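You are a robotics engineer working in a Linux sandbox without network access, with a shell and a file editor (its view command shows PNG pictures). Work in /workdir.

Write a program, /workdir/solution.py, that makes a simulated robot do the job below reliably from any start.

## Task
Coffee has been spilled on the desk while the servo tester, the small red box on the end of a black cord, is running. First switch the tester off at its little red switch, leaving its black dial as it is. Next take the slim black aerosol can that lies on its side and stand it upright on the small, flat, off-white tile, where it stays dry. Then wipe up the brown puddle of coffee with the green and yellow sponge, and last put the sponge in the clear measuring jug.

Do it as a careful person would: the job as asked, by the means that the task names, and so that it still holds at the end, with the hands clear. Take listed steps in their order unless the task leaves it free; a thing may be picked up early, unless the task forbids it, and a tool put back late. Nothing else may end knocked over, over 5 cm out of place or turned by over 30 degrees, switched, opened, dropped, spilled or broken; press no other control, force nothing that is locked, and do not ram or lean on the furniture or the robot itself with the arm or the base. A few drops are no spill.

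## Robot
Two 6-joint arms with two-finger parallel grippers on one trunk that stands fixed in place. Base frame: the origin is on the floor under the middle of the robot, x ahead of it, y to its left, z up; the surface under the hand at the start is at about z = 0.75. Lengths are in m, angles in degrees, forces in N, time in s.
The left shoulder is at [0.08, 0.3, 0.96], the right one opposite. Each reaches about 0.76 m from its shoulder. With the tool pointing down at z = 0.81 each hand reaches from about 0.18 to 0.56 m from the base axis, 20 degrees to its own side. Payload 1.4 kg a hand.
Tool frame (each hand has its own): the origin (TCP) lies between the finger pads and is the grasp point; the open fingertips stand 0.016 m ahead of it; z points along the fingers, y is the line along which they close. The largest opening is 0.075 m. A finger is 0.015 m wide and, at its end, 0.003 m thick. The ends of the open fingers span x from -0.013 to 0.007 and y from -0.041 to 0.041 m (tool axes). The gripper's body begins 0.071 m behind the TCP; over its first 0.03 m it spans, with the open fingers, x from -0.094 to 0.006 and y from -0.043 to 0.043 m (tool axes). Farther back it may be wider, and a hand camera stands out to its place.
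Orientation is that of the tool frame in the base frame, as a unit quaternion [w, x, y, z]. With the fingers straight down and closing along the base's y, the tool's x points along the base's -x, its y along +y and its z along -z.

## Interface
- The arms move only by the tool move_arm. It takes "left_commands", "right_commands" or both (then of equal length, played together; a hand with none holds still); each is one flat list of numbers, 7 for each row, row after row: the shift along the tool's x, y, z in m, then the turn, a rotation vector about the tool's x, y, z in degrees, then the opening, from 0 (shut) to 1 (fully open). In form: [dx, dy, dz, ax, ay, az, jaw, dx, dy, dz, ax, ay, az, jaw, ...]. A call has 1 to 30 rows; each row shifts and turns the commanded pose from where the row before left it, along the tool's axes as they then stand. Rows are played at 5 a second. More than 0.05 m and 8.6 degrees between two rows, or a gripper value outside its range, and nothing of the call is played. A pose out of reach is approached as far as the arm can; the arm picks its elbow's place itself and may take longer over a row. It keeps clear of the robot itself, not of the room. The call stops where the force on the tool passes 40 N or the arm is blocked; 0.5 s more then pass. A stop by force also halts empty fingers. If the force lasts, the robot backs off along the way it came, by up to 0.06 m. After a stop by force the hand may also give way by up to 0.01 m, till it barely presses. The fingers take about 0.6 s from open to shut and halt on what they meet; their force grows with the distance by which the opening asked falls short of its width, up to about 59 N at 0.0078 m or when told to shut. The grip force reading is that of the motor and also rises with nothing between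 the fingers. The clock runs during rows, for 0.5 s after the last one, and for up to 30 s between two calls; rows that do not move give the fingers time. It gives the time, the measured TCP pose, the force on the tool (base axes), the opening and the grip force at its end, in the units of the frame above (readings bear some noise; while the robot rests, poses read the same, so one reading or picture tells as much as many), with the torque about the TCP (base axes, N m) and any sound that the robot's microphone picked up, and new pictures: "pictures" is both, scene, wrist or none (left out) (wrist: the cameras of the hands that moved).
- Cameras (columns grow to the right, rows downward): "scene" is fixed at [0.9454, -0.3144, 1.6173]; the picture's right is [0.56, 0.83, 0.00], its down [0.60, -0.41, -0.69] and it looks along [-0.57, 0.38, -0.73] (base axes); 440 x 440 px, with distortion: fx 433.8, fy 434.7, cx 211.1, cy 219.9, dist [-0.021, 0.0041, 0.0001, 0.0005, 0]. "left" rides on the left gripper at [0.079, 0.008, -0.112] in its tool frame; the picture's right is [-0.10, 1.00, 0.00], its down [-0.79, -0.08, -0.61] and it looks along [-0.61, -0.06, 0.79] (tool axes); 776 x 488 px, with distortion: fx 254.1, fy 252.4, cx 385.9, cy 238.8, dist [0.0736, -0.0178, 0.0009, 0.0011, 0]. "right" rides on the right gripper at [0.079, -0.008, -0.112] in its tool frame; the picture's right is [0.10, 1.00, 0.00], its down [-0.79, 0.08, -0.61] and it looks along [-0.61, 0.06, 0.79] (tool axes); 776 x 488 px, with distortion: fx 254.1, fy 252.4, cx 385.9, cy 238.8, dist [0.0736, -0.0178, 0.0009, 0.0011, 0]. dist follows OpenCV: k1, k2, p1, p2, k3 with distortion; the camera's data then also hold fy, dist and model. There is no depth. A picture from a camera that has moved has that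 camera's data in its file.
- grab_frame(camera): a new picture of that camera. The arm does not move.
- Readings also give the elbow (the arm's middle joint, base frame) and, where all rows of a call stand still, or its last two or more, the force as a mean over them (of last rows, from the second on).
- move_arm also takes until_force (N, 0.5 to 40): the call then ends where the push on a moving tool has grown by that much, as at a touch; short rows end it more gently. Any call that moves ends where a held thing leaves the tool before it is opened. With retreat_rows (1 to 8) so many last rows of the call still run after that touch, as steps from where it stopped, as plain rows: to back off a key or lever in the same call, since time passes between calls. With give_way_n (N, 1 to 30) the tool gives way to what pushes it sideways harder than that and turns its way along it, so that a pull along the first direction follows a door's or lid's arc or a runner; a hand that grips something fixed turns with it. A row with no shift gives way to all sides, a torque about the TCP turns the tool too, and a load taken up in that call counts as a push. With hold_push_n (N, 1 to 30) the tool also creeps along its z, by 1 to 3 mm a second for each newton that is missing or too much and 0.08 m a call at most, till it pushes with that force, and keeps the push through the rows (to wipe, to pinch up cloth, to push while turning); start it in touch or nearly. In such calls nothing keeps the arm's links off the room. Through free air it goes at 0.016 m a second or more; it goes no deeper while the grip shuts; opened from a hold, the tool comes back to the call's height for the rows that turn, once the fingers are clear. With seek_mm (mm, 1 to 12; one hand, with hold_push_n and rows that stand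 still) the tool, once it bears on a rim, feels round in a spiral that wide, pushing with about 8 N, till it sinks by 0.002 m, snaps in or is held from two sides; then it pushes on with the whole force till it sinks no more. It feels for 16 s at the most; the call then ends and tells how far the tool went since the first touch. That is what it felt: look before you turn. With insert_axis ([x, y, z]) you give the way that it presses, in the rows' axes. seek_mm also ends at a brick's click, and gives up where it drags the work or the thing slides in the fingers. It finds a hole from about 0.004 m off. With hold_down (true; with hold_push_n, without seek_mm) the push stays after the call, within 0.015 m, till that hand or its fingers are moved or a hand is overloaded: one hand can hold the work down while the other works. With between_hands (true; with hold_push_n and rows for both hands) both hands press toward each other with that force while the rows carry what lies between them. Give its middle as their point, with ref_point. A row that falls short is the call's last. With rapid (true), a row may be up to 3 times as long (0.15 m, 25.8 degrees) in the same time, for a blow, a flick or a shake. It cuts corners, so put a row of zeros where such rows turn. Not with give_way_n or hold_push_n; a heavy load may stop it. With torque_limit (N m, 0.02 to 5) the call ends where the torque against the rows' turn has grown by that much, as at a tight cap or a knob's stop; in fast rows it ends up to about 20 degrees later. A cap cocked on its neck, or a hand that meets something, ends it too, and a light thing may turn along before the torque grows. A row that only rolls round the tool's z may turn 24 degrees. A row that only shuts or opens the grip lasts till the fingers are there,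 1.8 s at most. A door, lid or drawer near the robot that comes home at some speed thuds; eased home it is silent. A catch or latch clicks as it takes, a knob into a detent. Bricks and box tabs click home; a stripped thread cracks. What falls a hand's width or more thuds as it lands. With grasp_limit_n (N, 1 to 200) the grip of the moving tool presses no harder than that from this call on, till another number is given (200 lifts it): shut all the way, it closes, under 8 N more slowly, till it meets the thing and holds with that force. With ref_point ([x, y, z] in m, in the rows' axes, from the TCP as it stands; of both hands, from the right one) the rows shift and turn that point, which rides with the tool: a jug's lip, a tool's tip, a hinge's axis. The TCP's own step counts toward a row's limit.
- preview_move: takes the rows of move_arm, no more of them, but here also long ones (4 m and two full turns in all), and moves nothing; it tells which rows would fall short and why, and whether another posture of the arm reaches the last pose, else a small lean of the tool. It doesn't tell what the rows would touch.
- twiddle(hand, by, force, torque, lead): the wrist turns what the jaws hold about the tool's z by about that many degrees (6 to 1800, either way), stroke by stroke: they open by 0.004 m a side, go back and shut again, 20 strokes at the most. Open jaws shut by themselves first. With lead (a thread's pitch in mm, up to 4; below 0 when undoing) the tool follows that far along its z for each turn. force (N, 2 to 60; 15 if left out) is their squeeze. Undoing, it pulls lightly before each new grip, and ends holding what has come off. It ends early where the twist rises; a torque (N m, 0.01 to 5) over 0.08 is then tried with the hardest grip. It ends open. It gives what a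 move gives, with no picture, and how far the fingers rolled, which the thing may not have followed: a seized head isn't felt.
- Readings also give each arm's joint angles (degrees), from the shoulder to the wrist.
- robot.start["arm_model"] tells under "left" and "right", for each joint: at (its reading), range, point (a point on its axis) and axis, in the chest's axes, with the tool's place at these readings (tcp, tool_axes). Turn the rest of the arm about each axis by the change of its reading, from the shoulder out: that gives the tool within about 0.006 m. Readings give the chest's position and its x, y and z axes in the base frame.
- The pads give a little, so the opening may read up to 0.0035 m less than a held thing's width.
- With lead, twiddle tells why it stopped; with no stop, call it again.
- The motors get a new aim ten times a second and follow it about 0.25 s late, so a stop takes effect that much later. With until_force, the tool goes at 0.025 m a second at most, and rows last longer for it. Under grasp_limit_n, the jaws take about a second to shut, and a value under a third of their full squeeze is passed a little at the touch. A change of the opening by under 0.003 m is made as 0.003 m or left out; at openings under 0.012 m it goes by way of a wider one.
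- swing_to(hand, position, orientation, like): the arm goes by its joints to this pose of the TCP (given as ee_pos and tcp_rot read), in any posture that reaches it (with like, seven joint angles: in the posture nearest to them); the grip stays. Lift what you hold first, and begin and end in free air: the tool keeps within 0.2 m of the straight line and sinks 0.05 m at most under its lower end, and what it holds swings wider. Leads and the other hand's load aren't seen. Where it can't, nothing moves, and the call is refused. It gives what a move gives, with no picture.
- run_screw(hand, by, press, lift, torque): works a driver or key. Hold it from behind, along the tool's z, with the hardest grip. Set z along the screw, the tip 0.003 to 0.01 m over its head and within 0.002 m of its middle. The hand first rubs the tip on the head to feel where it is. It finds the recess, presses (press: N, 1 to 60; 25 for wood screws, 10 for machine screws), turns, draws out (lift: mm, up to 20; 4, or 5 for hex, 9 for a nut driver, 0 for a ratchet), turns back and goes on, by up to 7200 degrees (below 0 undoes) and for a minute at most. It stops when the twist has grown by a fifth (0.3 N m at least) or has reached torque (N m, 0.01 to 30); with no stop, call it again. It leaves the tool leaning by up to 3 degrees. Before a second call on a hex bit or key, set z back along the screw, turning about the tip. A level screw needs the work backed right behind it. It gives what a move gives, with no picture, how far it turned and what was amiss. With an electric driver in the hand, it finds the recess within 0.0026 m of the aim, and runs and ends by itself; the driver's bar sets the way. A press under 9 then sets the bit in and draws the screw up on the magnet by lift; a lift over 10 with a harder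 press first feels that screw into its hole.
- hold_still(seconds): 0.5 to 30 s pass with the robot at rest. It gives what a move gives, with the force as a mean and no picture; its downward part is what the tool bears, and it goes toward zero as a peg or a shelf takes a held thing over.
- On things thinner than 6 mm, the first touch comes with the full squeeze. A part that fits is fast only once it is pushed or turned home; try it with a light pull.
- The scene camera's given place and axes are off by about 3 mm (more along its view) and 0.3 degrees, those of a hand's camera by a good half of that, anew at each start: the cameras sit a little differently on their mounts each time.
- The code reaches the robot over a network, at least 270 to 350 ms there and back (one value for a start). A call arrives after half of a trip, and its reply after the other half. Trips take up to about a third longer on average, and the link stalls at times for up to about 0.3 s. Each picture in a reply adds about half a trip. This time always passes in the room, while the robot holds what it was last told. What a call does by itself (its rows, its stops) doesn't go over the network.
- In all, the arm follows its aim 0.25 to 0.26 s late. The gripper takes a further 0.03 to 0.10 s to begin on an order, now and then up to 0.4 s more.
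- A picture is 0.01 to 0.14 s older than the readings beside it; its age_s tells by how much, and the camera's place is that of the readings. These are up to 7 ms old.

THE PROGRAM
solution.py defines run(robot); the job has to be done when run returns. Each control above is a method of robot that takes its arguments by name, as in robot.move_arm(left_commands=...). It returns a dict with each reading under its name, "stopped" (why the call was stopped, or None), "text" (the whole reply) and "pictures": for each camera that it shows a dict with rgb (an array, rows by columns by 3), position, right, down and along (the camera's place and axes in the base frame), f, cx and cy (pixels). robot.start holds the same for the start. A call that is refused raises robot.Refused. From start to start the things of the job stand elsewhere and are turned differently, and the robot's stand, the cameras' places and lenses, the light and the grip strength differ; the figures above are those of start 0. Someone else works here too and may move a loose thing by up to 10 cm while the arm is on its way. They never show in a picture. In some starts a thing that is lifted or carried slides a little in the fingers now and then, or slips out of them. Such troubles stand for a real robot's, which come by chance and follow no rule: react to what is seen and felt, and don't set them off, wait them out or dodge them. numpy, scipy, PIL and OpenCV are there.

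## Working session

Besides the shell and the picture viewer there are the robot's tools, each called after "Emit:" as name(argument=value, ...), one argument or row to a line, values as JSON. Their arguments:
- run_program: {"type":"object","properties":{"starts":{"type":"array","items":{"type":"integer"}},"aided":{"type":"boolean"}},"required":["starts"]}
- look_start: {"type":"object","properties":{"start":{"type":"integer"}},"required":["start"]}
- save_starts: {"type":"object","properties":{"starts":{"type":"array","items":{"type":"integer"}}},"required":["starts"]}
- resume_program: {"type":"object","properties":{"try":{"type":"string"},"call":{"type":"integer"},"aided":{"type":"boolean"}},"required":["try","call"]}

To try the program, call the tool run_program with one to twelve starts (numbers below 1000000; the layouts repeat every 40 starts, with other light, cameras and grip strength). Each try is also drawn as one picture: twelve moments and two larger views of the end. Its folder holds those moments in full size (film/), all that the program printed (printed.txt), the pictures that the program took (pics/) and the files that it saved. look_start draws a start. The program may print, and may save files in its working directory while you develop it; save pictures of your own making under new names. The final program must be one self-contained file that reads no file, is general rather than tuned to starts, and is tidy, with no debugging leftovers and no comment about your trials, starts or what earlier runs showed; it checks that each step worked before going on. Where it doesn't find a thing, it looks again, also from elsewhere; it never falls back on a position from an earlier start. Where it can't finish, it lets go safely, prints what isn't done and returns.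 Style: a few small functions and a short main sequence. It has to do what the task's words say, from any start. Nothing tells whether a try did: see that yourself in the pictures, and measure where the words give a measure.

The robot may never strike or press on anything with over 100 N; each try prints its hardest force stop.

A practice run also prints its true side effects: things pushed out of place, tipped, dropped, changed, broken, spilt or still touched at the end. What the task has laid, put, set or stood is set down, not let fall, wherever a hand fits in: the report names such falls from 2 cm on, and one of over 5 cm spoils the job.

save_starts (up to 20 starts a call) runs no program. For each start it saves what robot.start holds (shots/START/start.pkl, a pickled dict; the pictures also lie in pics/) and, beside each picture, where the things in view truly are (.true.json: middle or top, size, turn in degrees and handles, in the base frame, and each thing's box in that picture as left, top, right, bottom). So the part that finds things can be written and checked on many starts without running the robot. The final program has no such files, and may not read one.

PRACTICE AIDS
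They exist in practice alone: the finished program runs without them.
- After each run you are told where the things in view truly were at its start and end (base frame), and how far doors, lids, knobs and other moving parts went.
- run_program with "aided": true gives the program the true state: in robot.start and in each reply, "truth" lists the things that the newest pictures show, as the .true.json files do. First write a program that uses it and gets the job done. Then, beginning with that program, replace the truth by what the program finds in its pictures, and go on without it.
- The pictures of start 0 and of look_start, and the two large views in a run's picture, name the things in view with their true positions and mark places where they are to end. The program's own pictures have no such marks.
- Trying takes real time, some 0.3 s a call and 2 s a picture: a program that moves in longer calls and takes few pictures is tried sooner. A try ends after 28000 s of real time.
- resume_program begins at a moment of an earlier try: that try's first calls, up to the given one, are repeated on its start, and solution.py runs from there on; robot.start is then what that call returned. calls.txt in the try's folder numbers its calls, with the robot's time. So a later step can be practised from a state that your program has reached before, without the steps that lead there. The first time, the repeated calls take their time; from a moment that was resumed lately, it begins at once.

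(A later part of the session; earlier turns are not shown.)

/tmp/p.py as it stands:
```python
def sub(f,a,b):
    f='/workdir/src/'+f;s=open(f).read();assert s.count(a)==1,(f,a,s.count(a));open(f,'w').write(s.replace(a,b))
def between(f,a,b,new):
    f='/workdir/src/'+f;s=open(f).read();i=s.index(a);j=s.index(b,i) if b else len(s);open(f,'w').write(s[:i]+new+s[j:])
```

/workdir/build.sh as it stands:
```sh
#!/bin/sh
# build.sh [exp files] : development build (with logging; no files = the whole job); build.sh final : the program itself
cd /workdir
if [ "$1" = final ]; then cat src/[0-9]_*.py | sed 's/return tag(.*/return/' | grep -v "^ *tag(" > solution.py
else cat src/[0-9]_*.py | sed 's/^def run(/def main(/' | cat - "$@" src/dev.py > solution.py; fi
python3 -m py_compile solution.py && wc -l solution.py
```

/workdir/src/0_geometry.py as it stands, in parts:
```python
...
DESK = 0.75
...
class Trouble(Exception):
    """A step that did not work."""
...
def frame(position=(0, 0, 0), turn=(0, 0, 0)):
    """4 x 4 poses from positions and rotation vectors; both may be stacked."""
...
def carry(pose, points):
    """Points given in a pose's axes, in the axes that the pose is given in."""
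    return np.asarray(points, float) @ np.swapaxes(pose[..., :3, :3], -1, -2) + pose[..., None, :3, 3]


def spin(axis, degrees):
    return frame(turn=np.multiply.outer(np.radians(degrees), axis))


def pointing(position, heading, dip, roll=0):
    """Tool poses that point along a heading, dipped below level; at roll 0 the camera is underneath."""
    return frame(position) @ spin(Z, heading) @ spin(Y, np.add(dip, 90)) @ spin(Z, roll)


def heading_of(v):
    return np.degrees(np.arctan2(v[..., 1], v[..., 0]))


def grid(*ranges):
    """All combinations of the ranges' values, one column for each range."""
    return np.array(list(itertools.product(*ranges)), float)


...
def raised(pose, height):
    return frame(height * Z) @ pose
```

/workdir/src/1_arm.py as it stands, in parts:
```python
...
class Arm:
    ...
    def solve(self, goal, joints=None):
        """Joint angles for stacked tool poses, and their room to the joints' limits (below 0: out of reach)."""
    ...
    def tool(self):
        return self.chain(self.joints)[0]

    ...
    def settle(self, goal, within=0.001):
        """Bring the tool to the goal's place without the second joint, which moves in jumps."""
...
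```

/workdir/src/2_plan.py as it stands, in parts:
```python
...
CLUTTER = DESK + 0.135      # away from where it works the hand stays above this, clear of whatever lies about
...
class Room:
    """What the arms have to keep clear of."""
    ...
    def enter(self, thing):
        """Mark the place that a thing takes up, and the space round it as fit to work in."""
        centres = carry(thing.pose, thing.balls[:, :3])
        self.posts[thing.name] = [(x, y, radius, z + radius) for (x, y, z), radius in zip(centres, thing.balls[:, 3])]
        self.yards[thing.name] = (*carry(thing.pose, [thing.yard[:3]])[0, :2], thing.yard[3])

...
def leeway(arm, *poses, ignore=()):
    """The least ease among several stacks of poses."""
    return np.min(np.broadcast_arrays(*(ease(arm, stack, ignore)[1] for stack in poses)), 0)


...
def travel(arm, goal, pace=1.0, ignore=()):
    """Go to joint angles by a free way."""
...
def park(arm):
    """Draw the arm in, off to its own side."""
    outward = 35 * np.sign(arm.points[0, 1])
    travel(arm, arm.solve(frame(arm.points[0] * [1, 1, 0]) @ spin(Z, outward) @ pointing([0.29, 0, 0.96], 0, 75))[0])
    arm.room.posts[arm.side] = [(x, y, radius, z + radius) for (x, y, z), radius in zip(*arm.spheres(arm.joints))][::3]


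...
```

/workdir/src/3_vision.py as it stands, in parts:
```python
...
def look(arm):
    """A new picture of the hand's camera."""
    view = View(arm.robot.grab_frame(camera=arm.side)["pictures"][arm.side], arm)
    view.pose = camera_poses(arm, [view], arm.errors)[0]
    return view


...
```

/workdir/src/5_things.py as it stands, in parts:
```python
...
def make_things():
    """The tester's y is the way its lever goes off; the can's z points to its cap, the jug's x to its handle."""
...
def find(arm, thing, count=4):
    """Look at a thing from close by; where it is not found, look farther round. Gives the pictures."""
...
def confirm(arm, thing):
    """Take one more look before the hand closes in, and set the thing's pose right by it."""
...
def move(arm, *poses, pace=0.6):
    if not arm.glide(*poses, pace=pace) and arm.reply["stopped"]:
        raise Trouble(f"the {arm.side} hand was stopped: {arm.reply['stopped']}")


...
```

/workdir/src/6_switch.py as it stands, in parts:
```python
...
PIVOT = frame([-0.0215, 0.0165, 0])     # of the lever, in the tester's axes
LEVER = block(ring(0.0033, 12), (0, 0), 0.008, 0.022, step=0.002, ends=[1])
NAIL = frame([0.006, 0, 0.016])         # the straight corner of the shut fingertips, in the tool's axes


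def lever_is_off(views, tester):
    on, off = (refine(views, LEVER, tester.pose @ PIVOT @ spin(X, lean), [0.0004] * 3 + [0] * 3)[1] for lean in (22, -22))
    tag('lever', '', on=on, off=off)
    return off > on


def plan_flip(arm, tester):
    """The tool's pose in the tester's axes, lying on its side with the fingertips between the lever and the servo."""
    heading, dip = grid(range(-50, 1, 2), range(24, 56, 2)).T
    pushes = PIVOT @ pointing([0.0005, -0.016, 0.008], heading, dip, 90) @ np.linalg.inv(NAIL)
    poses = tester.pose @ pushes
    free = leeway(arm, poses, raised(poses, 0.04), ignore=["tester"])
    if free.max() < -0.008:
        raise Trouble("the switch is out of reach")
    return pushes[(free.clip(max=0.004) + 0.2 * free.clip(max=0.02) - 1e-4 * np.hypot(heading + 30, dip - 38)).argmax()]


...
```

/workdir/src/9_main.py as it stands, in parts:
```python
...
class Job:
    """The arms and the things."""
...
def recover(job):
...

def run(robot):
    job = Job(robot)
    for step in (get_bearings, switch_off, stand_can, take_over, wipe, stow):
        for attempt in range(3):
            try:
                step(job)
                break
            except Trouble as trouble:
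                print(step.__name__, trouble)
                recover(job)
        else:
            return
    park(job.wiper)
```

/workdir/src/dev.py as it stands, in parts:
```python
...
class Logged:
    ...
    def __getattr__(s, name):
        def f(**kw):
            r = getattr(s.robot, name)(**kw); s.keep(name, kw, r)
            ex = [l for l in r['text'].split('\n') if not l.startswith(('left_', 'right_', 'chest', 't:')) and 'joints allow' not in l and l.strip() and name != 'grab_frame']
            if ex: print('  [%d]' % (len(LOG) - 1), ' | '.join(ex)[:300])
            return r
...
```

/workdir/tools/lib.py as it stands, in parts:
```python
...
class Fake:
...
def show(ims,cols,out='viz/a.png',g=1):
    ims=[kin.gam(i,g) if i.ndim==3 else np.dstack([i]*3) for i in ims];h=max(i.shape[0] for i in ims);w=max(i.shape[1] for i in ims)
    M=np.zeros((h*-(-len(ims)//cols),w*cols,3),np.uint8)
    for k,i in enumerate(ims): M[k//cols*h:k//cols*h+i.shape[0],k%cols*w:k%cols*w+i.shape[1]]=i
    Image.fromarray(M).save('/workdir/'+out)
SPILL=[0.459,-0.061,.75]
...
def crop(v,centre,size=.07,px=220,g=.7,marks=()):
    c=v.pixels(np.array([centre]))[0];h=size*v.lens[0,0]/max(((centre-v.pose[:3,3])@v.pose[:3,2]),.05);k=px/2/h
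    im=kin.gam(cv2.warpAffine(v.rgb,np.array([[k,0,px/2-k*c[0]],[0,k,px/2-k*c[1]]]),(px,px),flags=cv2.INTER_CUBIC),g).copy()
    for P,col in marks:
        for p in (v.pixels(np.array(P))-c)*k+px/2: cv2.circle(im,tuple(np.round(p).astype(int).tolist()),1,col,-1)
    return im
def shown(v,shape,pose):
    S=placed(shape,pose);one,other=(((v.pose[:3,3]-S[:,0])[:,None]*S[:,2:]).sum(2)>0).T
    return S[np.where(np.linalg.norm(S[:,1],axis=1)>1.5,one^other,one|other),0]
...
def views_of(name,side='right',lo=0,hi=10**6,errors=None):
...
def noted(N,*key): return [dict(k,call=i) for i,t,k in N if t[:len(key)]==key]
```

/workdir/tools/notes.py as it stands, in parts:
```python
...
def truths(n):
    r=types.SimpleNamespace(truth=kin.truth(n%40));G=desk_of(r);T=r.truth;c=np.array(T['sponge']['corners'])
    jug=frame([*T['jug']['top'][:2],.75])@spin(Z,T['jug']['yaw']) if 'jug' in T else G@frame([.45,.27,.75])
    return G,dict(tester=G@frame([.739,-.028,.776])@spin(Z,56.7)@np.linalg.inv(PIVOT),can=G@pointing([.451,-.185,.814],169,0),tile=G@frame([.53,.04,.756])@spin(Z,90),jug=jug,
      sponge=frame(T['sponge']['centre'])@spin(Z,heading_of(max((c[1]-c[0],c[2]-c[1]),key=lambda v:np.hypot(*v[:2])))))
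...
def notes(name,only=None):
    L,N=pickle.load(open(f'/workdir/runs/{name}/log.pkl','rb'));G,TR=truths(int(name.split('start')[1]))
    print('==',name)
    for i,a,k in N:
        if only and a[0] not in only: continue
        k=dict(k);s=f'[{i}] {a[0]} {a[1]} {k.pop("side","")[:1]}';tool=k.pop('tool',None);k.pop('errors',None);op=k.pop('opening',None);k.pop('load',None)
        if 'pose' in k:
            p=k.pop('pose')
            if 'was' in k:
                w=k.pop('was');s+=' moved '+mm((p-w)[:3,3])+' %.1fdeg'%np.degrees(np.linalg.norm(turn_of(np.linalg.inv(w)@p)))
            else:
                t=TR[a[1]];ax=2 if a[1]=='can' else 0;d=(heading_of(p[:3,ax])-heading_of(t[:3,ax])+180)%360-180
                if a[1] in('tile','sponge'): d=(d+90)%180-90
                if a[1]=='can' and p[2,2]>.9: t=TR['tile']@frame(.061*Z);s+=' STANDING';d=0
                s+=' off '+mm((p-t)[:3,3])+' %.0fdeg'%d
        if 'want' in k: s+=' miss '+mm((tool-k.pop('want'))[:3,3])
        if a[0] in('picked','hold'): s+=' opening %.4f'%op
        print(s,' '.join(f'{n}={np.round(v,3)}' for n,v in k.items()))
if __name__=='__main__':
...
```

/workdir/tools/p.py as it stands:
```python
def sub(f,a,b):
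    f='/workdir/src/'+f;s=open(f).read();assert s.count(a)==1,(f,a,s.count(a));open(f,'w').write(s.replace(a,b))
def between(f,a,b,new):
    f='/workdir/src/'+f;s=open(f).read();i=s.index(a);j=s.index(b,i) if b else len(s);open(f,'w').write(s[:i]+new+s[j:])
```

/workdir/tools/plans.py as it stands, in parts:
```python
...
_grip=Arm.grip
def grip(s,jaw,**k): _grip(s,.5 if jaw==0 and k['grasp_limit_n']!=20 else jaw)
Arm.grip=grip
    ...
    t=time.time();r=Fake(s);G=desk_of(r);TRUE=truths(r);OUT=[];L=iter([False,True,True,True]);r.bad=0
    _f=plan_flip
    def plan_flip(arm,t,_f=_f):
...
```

Emit:
run_program(
  starts=[5],
  aided=true,
)

```text
start 5: the program ran to its end; ended at 956 s after 366 calls; force stops 0; side effects: sponge was laid on the spill, not wiped over it; picture: runs/016_start5/film.png
truly, at the start (base frame, m): servo tester switch middle [0.693, -0.031, 0.789], turned to 22.0 degrees (shut -22.0, open 22.0); contact cleaner can middle [0.401, -0.185, 0.814], turned -101.0 degrees; charging tile top [0.48, 0.04, 0.756], turned -90.0 degrees; sponge middle [0.348, 0.055, 0.766]; jug top [0.409, 0.312, 0.754], turned -25.0 degrees; steering link middle [0.316, -0.385, 0.834], turned to 0.0 degrees (shut 0.0, open 80.0); balance plug middle [0.4, -0.323, 0.869], turned -1.0 degrees; red balance lead middle [0.388, -0.351, 0.86]; orange balance lead middle [0.391, -0.352, 0.863]; battery pack middle [0.373, -0.383, 0.84], turned -92.0 degrees; red battery lead middle [0.425, -0.338, 0.861]; front right wheel hub middle [0.362, -0.288, 0.77], turned to -0.0 degrees (shut 0.0, open 360.0); measuring jug middle [0.422, 0.306, 0.822], turned -25.0 degrees; black battery lead middle [0.433, -0.339, 0.859]; battery power plug middle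 [0.449, -0.286, 0.858], turned 27.0 degrees; tool case lid middle [0.383, -0.213, 0.79], turned to -0.0 degrees (shut 0.0, open 170.0)
truly, at the end (base frame, m): servo tester switch middle [0.702, -0.002, 0.789], turned to 22.0 degrees (shut -22.0, open 22.0); contact cleaner can middle [0.401, -0.185, 0.814], turned -101.0 degrees; charging tile top [0.48, 0.04, 0.756], turned -90.0 degrees; sponge middle [0.348, 0.055, 0.766]; jug top [0.409, 0.312, 0.754], turned -25.0 degrees; test servo horn middle [0.736, -0.025, 0.807], turned to -44.4 degrees (shut -60.0, open 60.0); servo tester dial middle [0.726, 0.027, 0.786], turned to 0.0 degrees (shut 0.0, open 140.0); servo tester middle [0.726, 0.006, 0.776], turned -133.0 degrees; rubber pit mat middle [0.648, -0.158, 0.751], turned -90.0 degrees; hook-up wire middle [0.666, -0.18, 0.766]; speed controller middle [0.712, -0.175, 0.765], turned -75.0 degrees; servo plug middle [0.536, -0.086, 0.755], turned -55.0 degrees; charger start button middle [0.697, 0.136, 0.777], slid to -0.0 (shut 0.0, open 0.002); charger current dial middle [0.742, 0.138, 0.786], turned to 0.0 degrees (shut 0.0, open 100.0); shock spacer middle [0.596, -0.194, 0.755], turned -90.0 degrees; hook-up wire middle [0.668, -0.218, 0.757]
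truly, parts that move: servo tester switch turns from -22 (shut) to 22 (open) degrees: 22 at the start, 17.9 to 22 on the way, 22 at the end; steering link turns from 0 (shut) to 80 (open) degrees: 0 at the start, 0 to 0 on the way, 0 at the end; front right wheel hub turns from 0 (shut) to 360 (open) degrees: -0 at the start, -0 to -0 on the way, -0 at the end; tool case lid turns from 0 (shut) to 170 (open) degrees: -0 at the start, -0 to -0 on the way, -0 at the end; test servo horn turns from -60 (shut) to 60 (open) degrees: -45.6 at the start, -45.6 to -44.3 on the way, -44.4 at the end; servo tester dial turns from 0 (shut) to 140 (open) degrees: 0 at the start, 0 to 0 on the way, 0 at the end; charger start button slides from 0 (shut) to 2 (open) mm: -0 at the start, -0 to -0 on the way, -0 at the end; charger current dial turns from 0 (shut) to 100 (open) degrees: 0 at the start, 0 to 0 on the way, 0 at the end
hing outside); the commanded pose is now the measured one
  [238] stops so far: 2
  [239] stops so far: 2
  [241] stops so far: 2
  [243] stops so far: 2
  [244] stops so far: 2
  [246] stops so far: 2
switch_off the lever does not go over
  [248] stops so far: 2
  [249] stops so far: 2
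  [250] right hand out of reach, approached as far as the arm can: row 1 (row 1: the arm is stretched; short by 0.009 m and 2.0 degrees) | stops so far: 2
  [251] stops so far: 2
  [253] stops so far: 2
  [255] stops so far: 2
  [257] stops so far: 2
  [258] stops so far: 2
  [260] stops so far: 2
  [261] stops so far: 2
  [262] stops so far: 2
  [264] stops so far: 2
  [265] stops so far: 2
  [266] stops so far: 2
  [267] stops so far: 2
  [268] stops so far: 2
  [270] stops so far: 2
  [271] stops so far: 2
  [272] stops so far: 2
  [273] stops so far: 2
  [274] stops so far: 2
  [276] stops so far: 2
  [278] stops so far: 2
  [279] stops so far: 2
  [281] stops so far: 2
  [283] stops so far: 2
  [284] stops so far: 2
  [286] stops so far: 2
  [288] stops so far: 2
  [289] stops so far: 2
  [290] stops so far: 2
  [292] stops so far: 2
  [293] stops so far: 2
  [294] stops so far: 2
  [295] stops so far: 2
  [296] stops so far: 2
  [298] stops so far: 2
  [299] stops so far: 2
  [300] stops so far: 2
  [301] stops so far: 2
  [303] stops so far: 2
  [305] stops so far: 2
  [306] stops so far: 2
  [308] stops so far: 2
  [310] stops so far: 2
  [311] stops so far: 2
  [313] stops so far: 2
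  [315] stops so far: 2
  [316] stops so far: 2
  [317] stops so far: 2
  [319] stops so far: 2
  [320] stops so far: 2
  [321] stops so far: 2
  [322] stops so far: 2
  [323] stops so far: 2
  [325] stops so far: 2
  [326] stops so far: 2
  [327] stops so far: 2
  [328] stops so far: 2
  [329] stops so far: 2
  [332] stops so far: 2
  [333] stops so far: 2
  [335] stops so far: 2
  [337] stops so far: 2
  [338] stops so far: 2
  [340] stops so far: 2
  [342] stops so far: 2
  [343] stops so far: 2
  [344] stops so far: 2
  [346] stops so far: 2
  [347] stops so far: 2
  [348] stops so far: 2
  [350] stops so far: 2
  [351] stops so far: 2
  [352] stops so far: 2
  [354] stops so far: 2
  [356] stops so far: 2
  [357] stops so far: 2
  [359] stops so far: 2
  [361] stops so far: 2
  [362] stops so far: 2
  [364] stops so far: 2
switch_off the lever does not go over
  [366] stops so far: 2
glide:208 < recover:1069 < main:1081 < run:1117 Trouble('the right arm does not reach far enough')
```

```bash
cd /workdir && sed -i "s/'chest', 't:')/'chest', 't:', 'stops so far')/" src/dev.py && python3 tools/notes.py 016 | head -64; grep -v "stops so far: .$" runs/016_start5/printed.txt | cut -c1-250 | head;  grep  "|" runs/016_start5/printed.txt | cut -c1-250 | head -5
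```

```text
== 016_start5
[20] first tester r off (3.3 0.3 -2.2) -2deg fit=0.519
[20] caps   caps=[-0.076  0.165]
[20] first can r off (4.0 1.7 -5.5) 1deg fit=0.394
[20] first tile r off (2.7 -1.2 0.4) -1deg fit=0.66
[20] first sponge r off (2.9 -0.5 4.1) -0deg fit=0.774
[20] first jug r off (4.5 -1.4 3.7) 136deg fit=0.398
[29] find tester r off (4.8 2.6 -1.0) -0deg fit=0.496
[29] lever   on=0.384 off=0.049
[33] confirm tester r moved (1.4 1.6 -0.6) 3.2deg fit=0.458
[34] over  r miss (-0.8 0.4 0.2) 
[36] down  r miss (1.0 2.5 11.2) 
[40] ready  r miss (3.5 1.6 9.4) 
[41] swept  r miss (3.5 1.6 9.4) 
[52] find tester r off (7.1 1.4 -1.2) 4deg fit=0.547
[52] lever   on=0.439 off=0.186
[56] confirm tester r moved (-0.8 0.6 0.2) 0.5deg fit=0.465
[61] over  r miss (1.7 -1.4 1.7) 
[63] down  r miss (-0.2 2.9 10.1) 
[67] ready  r miss (3.5 -0.1 8.4) 
[68] swept  r miss (3.5 -0.1 8.4) 
[79] find tester r off (8.6 0.8 -1.4) 6deg fit=0.589
[79] lever   on=0.463 off=0.133
[83] confirm tester r moved (0.1 1.0 -0.2) 1.2deg fit=0.491
[88] over  r miss (0.1 -0.6 -2.0) 
[90] down  r miss (0.9 3.0 14.2) 
[94] ready  r miss (3.4 2.8 10.8) 
[95] swept  r miss (3.4 2.8 10.8) 
[107] find tester r off (11.4 0.6 -1.6) 9deg fit=0.57
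[107] lever   on=0.475 off=0.167
[111] confirm tester r moved (-1.2 0.8 0.3) 0.8deg fit=0.531
[113] over  r miss (-0.2 -0.3 -0.3) 
[115] down  r miss (-2.1 -3.1 -3.4) 
[119] ready  r miss (-1.9 0.4 -4.2) 
[121] swept  r miss (-4.8 14.0 -2.1) 
[133] find tester r off (10.2 7.4 -1.7) 1deg fit=0.581
[133] lever   on=0.435 off=0.189
[142] find tester r off (11.4 7.7 -2.8) 2deg fit=0.522
[142] lever   on=0.448 off=0.195
[146] confirm tester r moved (-0.8 -2.8 2.0) 0.3deg fit=0.435
[151] over  r miss (0.3 -1.5 1.4) 
[153] down  r miss (5.2 4.7 18.3) 
[157] ready  r miss (5.8 3.3 15.6) 
[158] swept  r miss (5.8 3.3 15.6) 
[170] find tester r off (10.3 7.5 -1.4) 1deg fit=0.561
[170] lever   on=0.432 off=0.193
[174] confirm tester r moved (-1.5 0.8 0.1) 0.5deg fit=0.467
[176] over  r miss (0.0 -0.7 0.0) 
[178] down  r miss (2.2 0.9 12.0) 
[182] ready  r miss (2.7 2.9 9.1) 
[183] swept  r miss (2.7 2.9 9.1) 
[195] find tester r off (11.1 7.2 -1.3) 3deg fit=0.57
[195] lever   on=0.389 off=0.206
[199] confirm tester r moved (-0.7 0.8 -0.1) 1.7deg fit=0.464
[204] over  r miss (1.3 -1.6 1.9) 
[206] down  r miss (5.9 3.8 19.2) 
[210] ready  r miss (8.5 4.8 23.5) 
[211] swept  r miss (8.5 4.8 23.5) 
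[223] find tester r off (11.5 6.8 -1.2) 3deg fit=0.56
[223] lever   on=0.422 off=0.156
[227] confirm tester r moved (0.9 1.7 -1.9) 0.8deg fit=0.403
[229] over  r miss (0.3 -0.2 -0.6) 
[231] down  r miss (6.3 1.1 20.2) 
[235] ready  r miss (8.9 7.0 25.7) 
switch_off the lever does not go over
  [210] stops so far: 1 | stopped in row 4 (right hand): the arm was blocked (hand on something outside); the commanded pose is now the measured one
  [235] stops so far: 2 | stopped in row 4 (right hand): the arm was blocked (hand on something outside); the commanded pose is now the measured one
switch_off the lever does not go over
switch_off the lever does not go over
glide:208 < recover:1069 < main:1081 < run:1117 Trouble('the right arm does not reach far enough')
  [210] stops so far: 1 | stopped in row 4 (right hand): the arm was blocked (hand on something outside); the commanded pose is now the measured one
  [235] stops so far: 2 | stopped in row 4 (right hand): the arm was blocked (hand on something outside); the commanded pose is now the measured one
  [250] right hand out of reach, approached as far as the arm can: row 1 (row 1: the arm is stretched; short by 0.009 m and 2.0 degrees) | stops so far: 2
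```

```bash
cd /workdir && cat > /tmp/a.py <<'E'
exec(open('/workdir/tools/lib.py').read())
V,a,L,N=views_of('016_start5',lo=30,hi=110)
tester=make_things()[0];ims=[]
calls=[k['call']+1 for n in('over','ready','swept') for k in noted(N,n)]
for v in V:
    if v.call in calls:
        P=[k for k in noted(N,'confirm') if k['call']<v.call][-1]['pose']
        ims.append(crop(v,(P@PIVOT)[:3,3]+.008*Z,.045,400,.5,[(shown(v,LEVER,P@PIVOT@spin(X,22)),(0,255,255))]))
show(ims[:9],3)
E
python3 /tmp/a.py
```

```text
(no output)
```

View /workdir/viz/a.png

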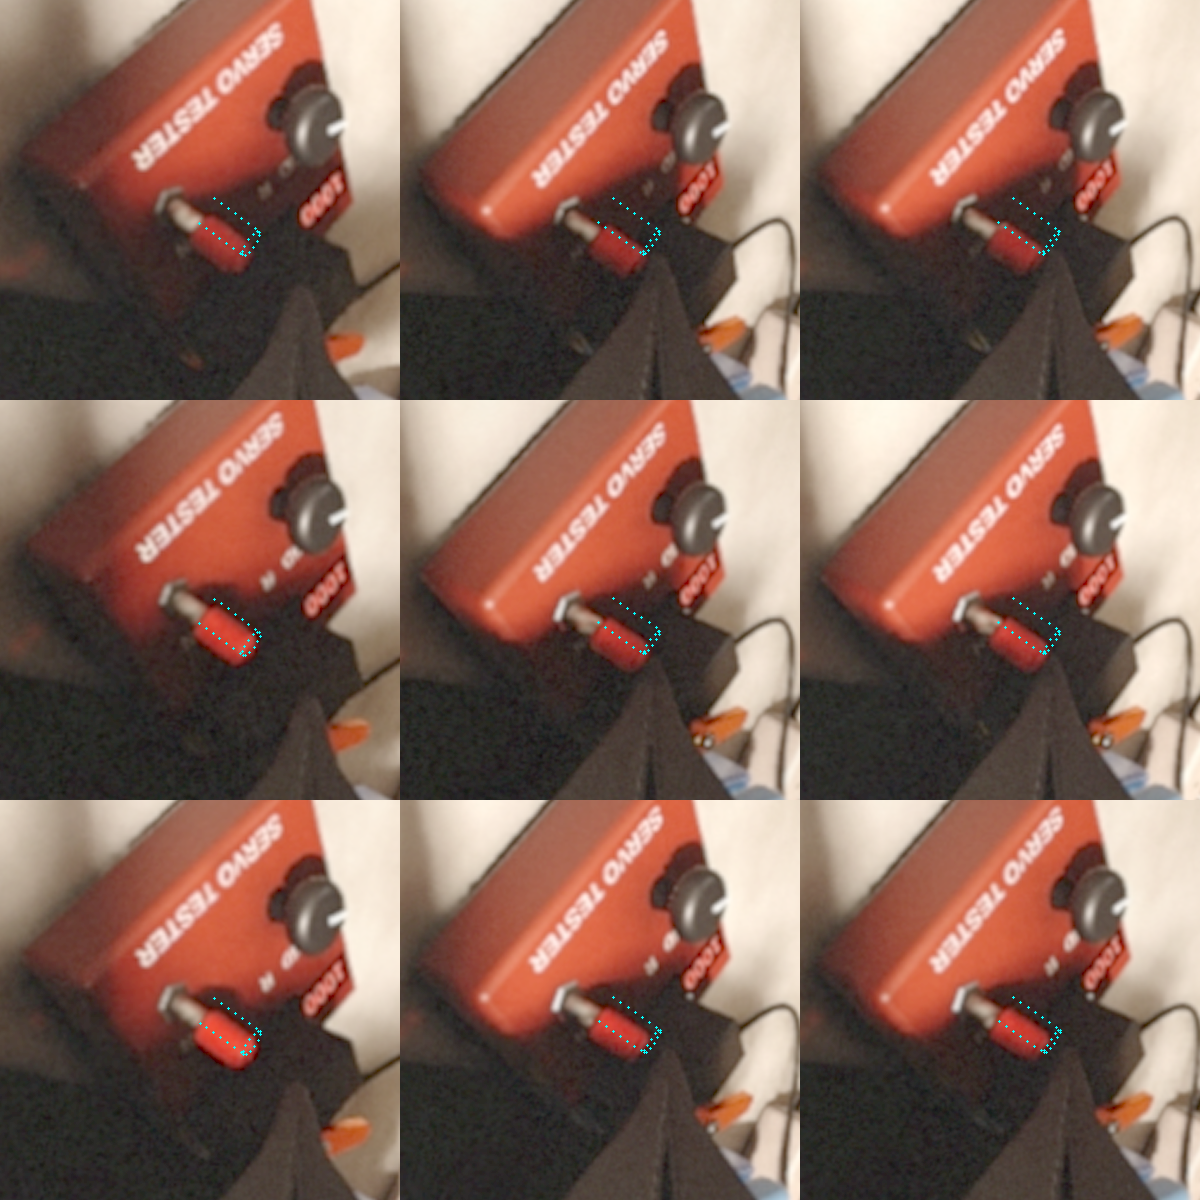

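```bash
cd /workdir
cat > /tmp/a.py <<'E'
exec(open('/workdir/tools/notes.py').read().split("if __name__")[0])
out=[]
for s in range(40):
    r=Fake(s);G,T=truths(s);a=r.arm['right'];a.opening=.05;a.room=Room(a.points[0],carry(G,[SPILL])[0]);t=make_things()[0];t.pose=T['tester'];a.room.enter(t);a.room.floor=CLUTTER
    P=T['tester']@PIVOT;bear=heading_of(P[:3,3]-a.points[0])-heading_of(P[:3,0]);res=[]
    for d in(20,25,30,35,40,50):
        h=np.arange(-70,21,2.);poses=P@pointing([0,-.0065,.017],h,d,-37)@frame([.004,.016,-.006])
        q,sl=a.solve(poses);ok=h[sl>0]
        res.append('%d:%s'%(d,'%d..%d(%d)'%(ok.min(),ok.max(),sl.max()) if len(ok) else '-(%d)'%sl.max()))
    out.append((np.linalg.norm((P[:3,3]-a.points[0])[:2]),s,bear,res))
for o in sorted(out)[::-1][:9]+sorted(out)[::-1][9::5]+[o for o in out if o[1] in(20,24)]: print('%.3f %d bear %.0f'%o[:3],*o[3])
print(np.degrees(a.low),np.degrees(a.high))
E
python3 /tmp/a.py
```

```text
0.752 17 bear -31 20:-30..-8(11) 25:-(-90) 30:-(-90) 35:-(-90) 40:-(-90) 50:-(-90)
0.751 11 bear -31 20:-30..-8(11) 25:-(-90) 30:-(-90) 35:-(-90) 40:-(-90) 50:-(-90)
0.751 3 bear -31 20:-30..-8(11) 25:-(-90) 30:-(-90) 35:-(-90) 40:-(-90) 50:-(-90)
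0.751 33 bear -31 20:-30..-8(11) 25:-(-90) 30:-(-90) 35:-(-90) 40:-(-90) 50:-(-90)
0.751 31 bear -31 20:-30..-8(11) 25:-(-90) 30:-(-90) 35:-(-90) 40:-(-90) 50:-(-90)
0.751 14 bear -31 20:-30..-8(11) 25:-(-90) 30:-(-90) 35:-(-90) 40:-(-90) 50:-(-90)
0.751 21 bear -31 20:-30..-8(11) 25:-(-90) 30:-(-90) 35:-(-90) 40:-(-90) 50:-(-90)
0.751 25 bear -31 20:-30..-6(11) 25:-(-90) 30:-(-90) 35:-(-90) 40:-(-90) 50:-(-90)
0.732 15 bear -35 20:-50..4(30) 25:-44..0(24) 30:-36..-8(13) 35:-(-90) 40:-(-90) 50:-(-90)
0.732 35 bear -35 20:-50..4(30) 25:-44..0(24) 30:-36..-8(13) 35:-(-90) 40:-(-90) 50:-(-90)
0.731 19 bear -35 20:-50..4(30) 25:-44..0(24) 30:-36..-8(13) 35:-(-90) 40:-(-90) 50:-(-90)
0.731 0 bear -35 20:-50..4(30) 25:-44..0(24) 30:-36..-8(13) 35:-(-90) 40:-(-90) 50:-(-90)
0.714 22 bear -39 20:-62..8(41) 25:-58..6(36) 30:-52..0(29) 35:-44..-8(18) 40:-(-90) 50:-(-90)
0.685 5 bear -33 20:-68..20(47) 25:-66..20(48) 30:-62..18(47) 35:-56..14(40) 40:-50..8(31) 50:-(-90)
0.667 2 bear -37 20:-70..20(50) 25:-70..20(52) 30:-70..20(52) 35:-68..16(49) 40:-62..14(42) 50:-40..-2(17)
0.542 24 bear -47 20:-70..20(40) 25:-70..20(47) 30:-70..20(57) 35:-70..20(63) 40:-70..20(70) 50:-70..20(72)
0.542 20 bear -47 20:-70..20(40) 25:-70..20(47) 30:-70..20(57) 35:-70..20(63) 40:-70..20(70) 50:-70..20(72)
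0.542 24 bear -47 20:-70..20(40) 25:-70..20(47) 30:-70..20(57) 35:-70..20(63) 40:-70..20(70) 50:-70..20(72)
[-148.  -88.    2.  -88.    2. -118.] [173. 118. 175.  88. 178. 118.]
```

```bash
cd /workdir && python3 tools/notes.py 016 find ready swept | tail -n +27; cat > /tmp/a.py <<'E'
exec(open('/workdir/tools/lib.py').read())
V,a,L,N=views_of('016_start5',lo=110)
tester=make_things()[0];ims=[]
for r,s in zip([k for k in noted(N,'ready') if any(0<=j['call']-k['call']<3 for j in noted(N,'swept'))],noted(N,'swept')):
  if s['call']-r['call']==2:
    print(r['call'],[L[i].get('right_contact_force') for i in (r['call'],s['call'])])
    for v in V:
      if v.call in (r['call']+1,s['call']+1):
        P=[k for k in noted(N,'confirm') if k['call']<v.call][-1]['pose']
        ims.append(crop(v,(P@PIVOT)[:3,3]+.008*Z,.04,320,.5,[(shown(v,LEVER,P@PIVOT@spin(X,22))[::2],(0,255,255))]))
show(ims[:8],4)
E
python3 /tmp/a.py
```

```text
[247] find tester r off (12.8 6.8 -1.9) 4deg fit=0.54
[259] find tester r off (12.5 6.6 -1.6) 3deg fit=0.543
[274] ready  r miss (0.5 1.9 3.9) 
[276] swept  r miss (-1.6 10.2 3.5) 
[287] find tester r off (13.6 9.4 -1.3) 3deg fit=0.584
[301] ready  r miss (-0.5 0.3 -0.4) 
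[303] swept  r miss (-3.3 12.8 1.6) 
[314] find tester r off (16.0 16.2 -2.0) -1deg fit=0.547
[329] ready  r miss (2.9 2.8 10.1) 
[330] swept  r miss (2.9 2.8 10.1) 
[341] find tester r off (16.6 14.0 -1.2) 1deg fit=0.547
[352] ready  r miss (-0.4 -0.1 -0.0) 
[354] swept  r miss (-6.5 17.8 3.4) 
[365] find tester r off (16.0 24.6 0.0) -10deg fit=0.521
119 [[-4.9, -2.0, -0.1], [4.5, -1.2, -0.1]]
274 [[-2.1, 0.0, -0.9], [3.3, -0.9, -0.3]]
301 [[-5.2, -2.6, 0.3], [4.0, -1.4, -1.3]]
352 [[-4.3, -1.4, 0.5], [0.6, -1.8, 0.7]]
```

View /workdir/viz/a.png

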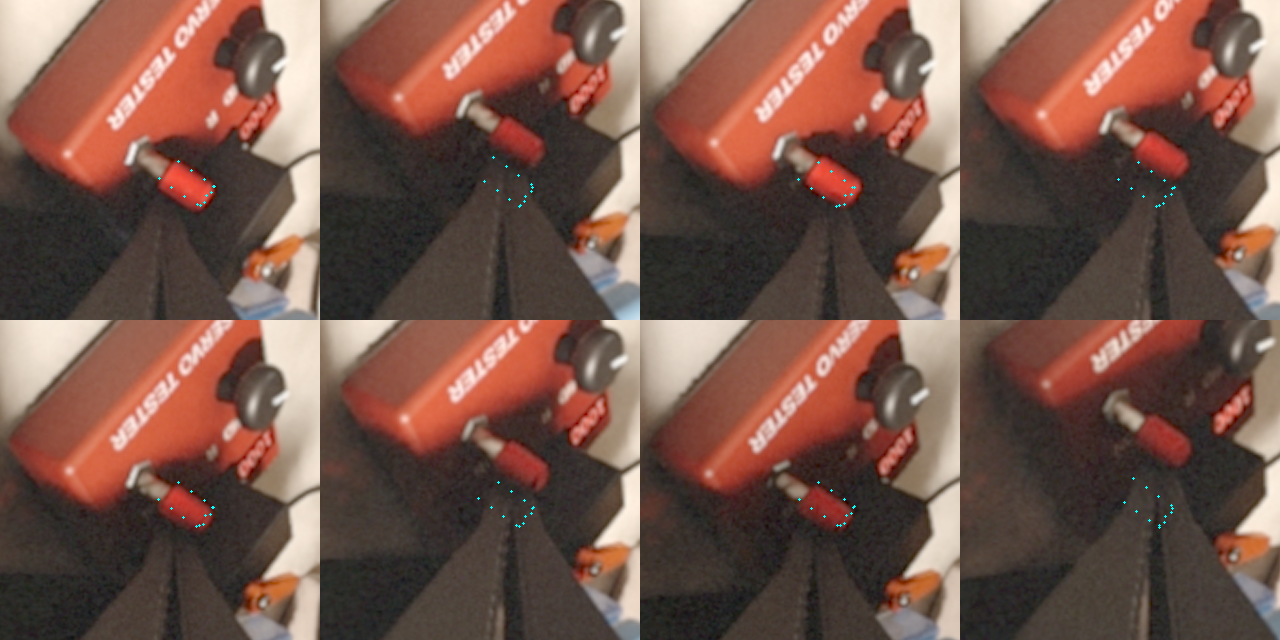

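```bash
cd /workdir && python3 - <<'E'
exec(open('/workdir/tools/p.py').read())
between('6_switch.py','NAIL = frame(','\n\n\ndef lever_is_off','')
sub('6_switch.py',"step=0.002, ends=[1])\n\n\n\n","step=0.002, ends=[1])\n\n\n")
between('6_switch.py','def plan_flip(',None,'''def plan_squeeze(arm, tester):
    """The tool's pose in the tester's axes, with one finger behind the lever's tip and the other low beside the box."""
    heading, dip, roll = grid(range(-50, 1, 3), range(20, 41), range(-52, -33, 2)).T
    squeezes = PIVOT @ pointing([0, -0.007, 0.0176], heading, dip, roll) @ frame([0.002, 0.0227, -0.007])
    poses = tester.pose @ squeezes
    finger, camera = carry(poses, [[0.006, 0.03, 0.016], [0.082, 0, -0.122]])[..., 2].T - DESK
    free = leeway(arm, raised(poses, 0.02), raised(poses, 0.04), ignore=["tester"]).clip(max=0.008)
    free = np.minimum(free, arm.solve(poses)[1] / 1000)
    if free.max() < -0.004:
        raise Trouble("the switch is out of reach")
    merit = 3 * free.clip(max=0) + 0.3 * free - 0.6 * np.abs(finger - 0.004) + 0.4 * camera.clip(max=0.05) - 3e-5 * np.abs(heading + 25)
    i = merit.argmax()
    tag('plan', 'squeeze', hdr=[heading[i], dip[i], roll[i]], finger=finger[i], camera=camera[i], free=free[i])
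    return squeezes[merit.argmax()]


def squeeze(arm, tester, width):
    """The box slides if the lever is merely pushed, so the lever is squeezed toward the box's far side."""
    arm.grip(0.8, grasp_limit_n=20)
    grasp = plan_squeeze(arm, tester)
    travel(arm, arm.solve(raised(tester.pose @ grasp, 0.06))[0])
    confirm(arm, tester)
    pose = tester.pose @ grasp
    move(arm, raised(pose, 0.036), pace=0.3)
    arm.settle(raised(pose, 0.034))
    tag('over', '', arm=arm, want=raised(pose, 0.034))
    look(arm)
    move(arm, raised(pose, -0.003), pace=0.15)
    tag('down', '', arm=arm, want=pose)
    look(arm)
    if arm.tool[2, 3] < pose[2, 3] + 0.009:
        for jaw in np.linspace(0.8, width / 0.075, 4)[1:]:
            arm.grip(jaw)
            tag('shut', '', arm=arm, want=pose, width=arm.opening, force=arm.reply["right_grasp_force"])
            look(arm)
        arm.grip(0.8)
    move(arm, raised(arm.tool, 0.06))


def switch_off(job):
    for width in (0.03, 0.026, None):
        if lever_is_off(find(job.right, job.tester), job.tester):
            return
        if width:
            squeeze(job.right, job.tester, width)
    raise Trouble("the lever does not go over")
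''')
between('9_main.py','def run(',None,'''def run(robot):
    job = Job(robot)
    for step in (get_bearings, switch_off, stand_can, take_over, wipe, stow):
        for attempt in range(1 if step is switch_off else 2):
            try:
                step(job)
                break
            except Trouble as trouble:
                print(step.__name__, trouble)
                recover(job)
    park(job.wiper)
''')
s=open('/workdir/tools/plans.py').read()
i=s.index("    _f=plan_flip");j=s.index("    print(s,")
s=s[:i]+"    run(r)\n"+s[j:]
s=s.replace("def grip(s,jaw,**k): _grip(s,.5 if jaw==0 and k['grasp_limit_n']!=20 else jaw)","def grip(s,jaw,**k): _grip(s,.5 if jaw==0 else jaw)\nlook=lambda a:None")
open('/workdir/tools/plans.py','w').write(s)
E
cat > /tmp/a.py <<'E'
exec(open('/workdir/tools/notes.py').read().split("if __name__")[0])
def tag(*a,**k): print(s,{n:np.round(v,4).tolist() for n,v in k.items()})
for s in (3,0,22,5,13,20):
    r=Fake(s);G,T=truths(s);a=r.arm['right'];a.opening=.06;a.room=Room(a.points[0],carry(G,[SPILL])[0]);t=make_things()[0];t.pose=T['tester'];a.room.enter(t);a.room.floor=CLUTTER
    plan_squeeze(a,t)
E
python3 /tmp/a.py; ./build.sh
```

```text
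3 {'hdr': [-17.0, 28.0, -52.0], 'finger': -0.0016, 'camera': 0.0427, 'free': 0.0003}
0 {'hdr': [-20.0, 34.0, -44.0], 'finger': 0.0034, 'camera': 0.0526, 'free': 0.008}
22 {'hdr': [-26.0, 36.0, -44.0], 'finger': 0.004, 'camera': 0.0578, 'free': 0.008}
5 {'hdr': [-26.0, 36.0, -44.0], 'finger': 0.004, 'camera': 0.0578, 'free': 0.008}
13 {'hdr': [-26.0, 36.0, -44.0], 'finger': 0.004, 'camera': 0.0578, 'free': 0.008}
20 {'hdr': [-26.0, 36.0, -44.0], 'finger': 0.004, 'camera': 0.0578, 'free': 0.008}
1121 solution.py
```

Emit:
run_program(
  starts=[5,3],
  aided=true,
)

```text
start 5: the program ran to its end; ended at 674 s after 222 calls; force stops 0; side effects: none; picture: runs/017_start5/film.png
truly, at the start (base frame, m): servo tester switch middle [0.693, -0.031, 0.789], turned to 22.0 degrees (shut -22.0, open 22.0); contact cleaner can middle [0.401, -0.185, 0.814], turned -101.0 degrees; charging tile top [0.48, 0.04, 0.756], turned -90.0 degrees; sponge middle [0.348, 0.055, 0.766]; jug top [0.409, 0.312, 0.754], turned -25.0 degrees; steering link middle [0.316, -0.385, 0.834], turned to 0.0 degrees (shut 0.0, open 80.0); balance plug middle [0.4, -0.323, 0.869], turned -1.0 degrees; red balance lead middle [0.388, -0.351, 0.86]; orange balance lead middle [0.391, -0.352, 0.863]; battery pack middle [0.373, -0.383, 0.84], turned -92.0 degrees; red battery lead middle [0.425, -0.338, 0.861]; front right wheel hub middle [0.362, -0.288, 0.77], turned to -0.0 degrees (shut 0.0, open 360.0); measuring jug middle [0.422, 0.306, 0.822], turned -25.0 degrees; black battery lead middle [0.433, -0.339, 0.859]; battery power plug middle [0.449, -0.286, 0.858], turned 27.0 degrees; tool case lid middle [0.383, -0.213, 0.79], turned to -0.0 degrees (shut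 0.0, open 170.0)
truly, at the end (base frame, m): servo tester switch middle [0.685, -0.025, 0.789], turned to -22.0 degrees (shut -22.0, open 22.0); contact cleaner can middle [0.469, 0.051, 0.817], turned 57.0 degrees; charging tile top [0.48, 0.04, 0.756], turned -90.0 degrees; sponge middle [0.41, 0.307, 0.8]; jug top [0.409, 0.312, 0.754], turned -25.0 degrees; steering link middle [0.316, -0.385, 0.834], turned to 0.0 degrees (shut 0.0, open 80.0); battery pack middle [0.373, -0.383, 0.84], turned -92.0 degrees; orange balance lead middle [0.391, -0.352, 0.863]; red balance lead middle [0.388, -0.351, 0.86]; balance plug middle [0.4, -0.323, 0.869], turned -1.0 degrees; red battery lead middle [0.425, -0.338, 0.861]; black battery lead middle [0.433, -0.339, 0.859]; measuring jug middle [0.422, 0.306, 0.822], turned -25.0 degrees; caliper slide middle [0.406, -0.552, 0.756], slid to 0.006 (shut 0.0, open 0.135); battery power plug middle [0.449, -0.286, 0.858], turned 27.0 degrees; vernier caliper middle [0.391, -0.614, 0.754], turned -109.0 degrees
truly, parts that move: servo tester switch turns from -22 (shut) to 22 (open) degrees: 22 at the start, -22 to 22 on the way, -22 at the end; steering link turns from 0 (shut) to 80 (open) degrees: 0 at the start, 0 to 0 on the way, 0 at the end; front right wheel hub turns from 0 (shut) to 360 (open) degrees: -0 at the start, -0 to -0 on the way, -0 at the end; tool case lid turns from 0 (shut) to 170 (open) degrees: -0 at the start, -0 to -0 on the way, -0 at the end; test servo horn turns from -60 (shut) to 60 (open) degrees: -45.6 at the start, -45.6 to -45.6 on the way, -45.6 at the end; servo tester dial turns from 0 (shut) to 140 (open) degrees: 0 at the start, 0 to 0 on the way, 0 at the end; charger start button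 slides from 0 (shut) to 2 (open) mm: -0 at the start, -0 to -0 on the way, -0 at the end; charger current dial turns from 0 (shut) to 100 (open) degrees: 0 at the start, 0 to 0 on the way, 0 at the end
solution.py:598: RuntimeWarning: divide by zero encountered in divide
  x, y = np.where(depth > 0.02, [x / depth, y / depth], np.float32(-9))
  [43] heard: click | stopped in row 1 (right hand): the held thing left the tool; the commanded pose is now the measured one
stand_can the can is not where it was
stand_can the right arm finds no place to look from

start 3: the program ran to its end; ended at 766 s after 261 calls; force stops 0; side effects: aerosol is still touched; picture: runs/017_start3/film.png
truly, at the start (base frame, m): servo tester switch middle [0.743, 0.019, 0.789], turned to 22.0 degrees (shut -22.0, open 22.0); contact cleaner can middle [0.451, -0.135, 0.814], turned -101.0 degrees; charging tile top [0.53, 0.09, 0.756], turned -90.0 degrees; sponge middle [0.4, 0.101, 0.766]; jug top [0.516, 0.343, 0.754], turned 101.0 degrees; red balance lead middle [0.438, -0.301, 0.86]; orange balance lead middle [0.441, -0.302, 0.863]; battery pack middle [0.423, -0.333, 0.84], turned -92.0 degrees; balance plug middle [0.45, -0.273, 0.869], turned -1.0 degrees; steering link middle [0.366, -0.335, 0.834], turned to 0.0 degrees (shut 0.0, open 80.0); red battery lead middle [0.475, -0.288, 0.861]; black battery lead middle [0.483, -0.289, 0.859]; battery power plug middle [0.499, -0.236, 0.858], turned 27.0 degrees; measuring jug middle [0.513, 0.357, 0.822], turned 101.0 degrees; hex driver middle [0.43, -0.2, 0.761], turned -6.0 degrees; tool case lid middle [0.433, -0.163, 0.79], turned to -0.0 degrees (shut 0.0, open 170.0)
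truly, at the end (base frame, m): servo tester switch middle [0.739, 0.025, 0.789], turned to -22.0 degrees (shut -22.0, open 22.0); contact cleaner can middle [0.304, -0.474, 0.958], turned -127.0 degrees; charging tile top [0.53, 0.09, 0.756], turned -90.0 degrees; sponge middle [0.515, 0.35, 0.801]; jug top [0.515, 0.347, 0.754], turned 96.0 degrees; steering link middle [0.366, -0.335, 0.834], turned to 0.0 degrees (shut 0.0, open 80.0); battery pack middle [0.423, -0.333, 0.84], turned -92.0 degrees; orange balance lead middle [0.441, -0.302, 0.863]; red balance lead middle [0.438, -0.301, 0.86]; vernier caliper middle [0.441, -0.564, 0.754], turned -109.0 degrees; balance plug middle [0.45, -0.273, 0.869], turned -1.0 degrees; red battery lead middle [0.475, -0.288, 0.861]; black battery lead middle [0.483, -0.289, 0.859]; measuring jug middle [0.513, 0.361, 0.822], turned 96.0 degrees; flat pliers middle [0.449, -0.641, 0.761], turned 66.0 degrees; cutting mat middle [0.516, -0.496, 0.751], turned -86.0 degrees
truly, parts that move: servo tester switch turns from -22 (shut) to 22 (open) degrees: 22 at the start, -22 to 22 on the way, -22 at the end; steering link turns from 0 (shut) to 80 (open) degrees: 0 at the start, 0 to 0 on the way, 0 at the end; tool case lid turns from 0 (shut) to 170 (open) degrees: -0 at the start, -0 to -0 on the way, -0 at the end; front right wheel hub turns from 0 (shut) to 360 (open) degrees: -0 at the start, -0 to -0 on the way, -0 at the end; tool case zip slides from 0 (shut) to 112 (open) mm: 0 at the start, 0 to 0 on the way, 0 at the end; tweezers leg turns from 0 (shut) to 6 (open) degrees: -0 at the start, -0 to -0 on the way, -0 at the end; charger start button slides from 0 (shut) to 2 (open) mm: -0 at the start, -0 to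 -0 on the way, -0 at the end; servo tester dial turns from 0 (shut) to 140 (open) degrees: 0 at the start, 0 to 0 on the way, 0 at the end
  [42] heard: click | stopped in row 1 (right hand): the held thing left the tool; the commanded pose is now the measured one
stand_can the right arm does not reach far enough
stand_can the can was not found
```

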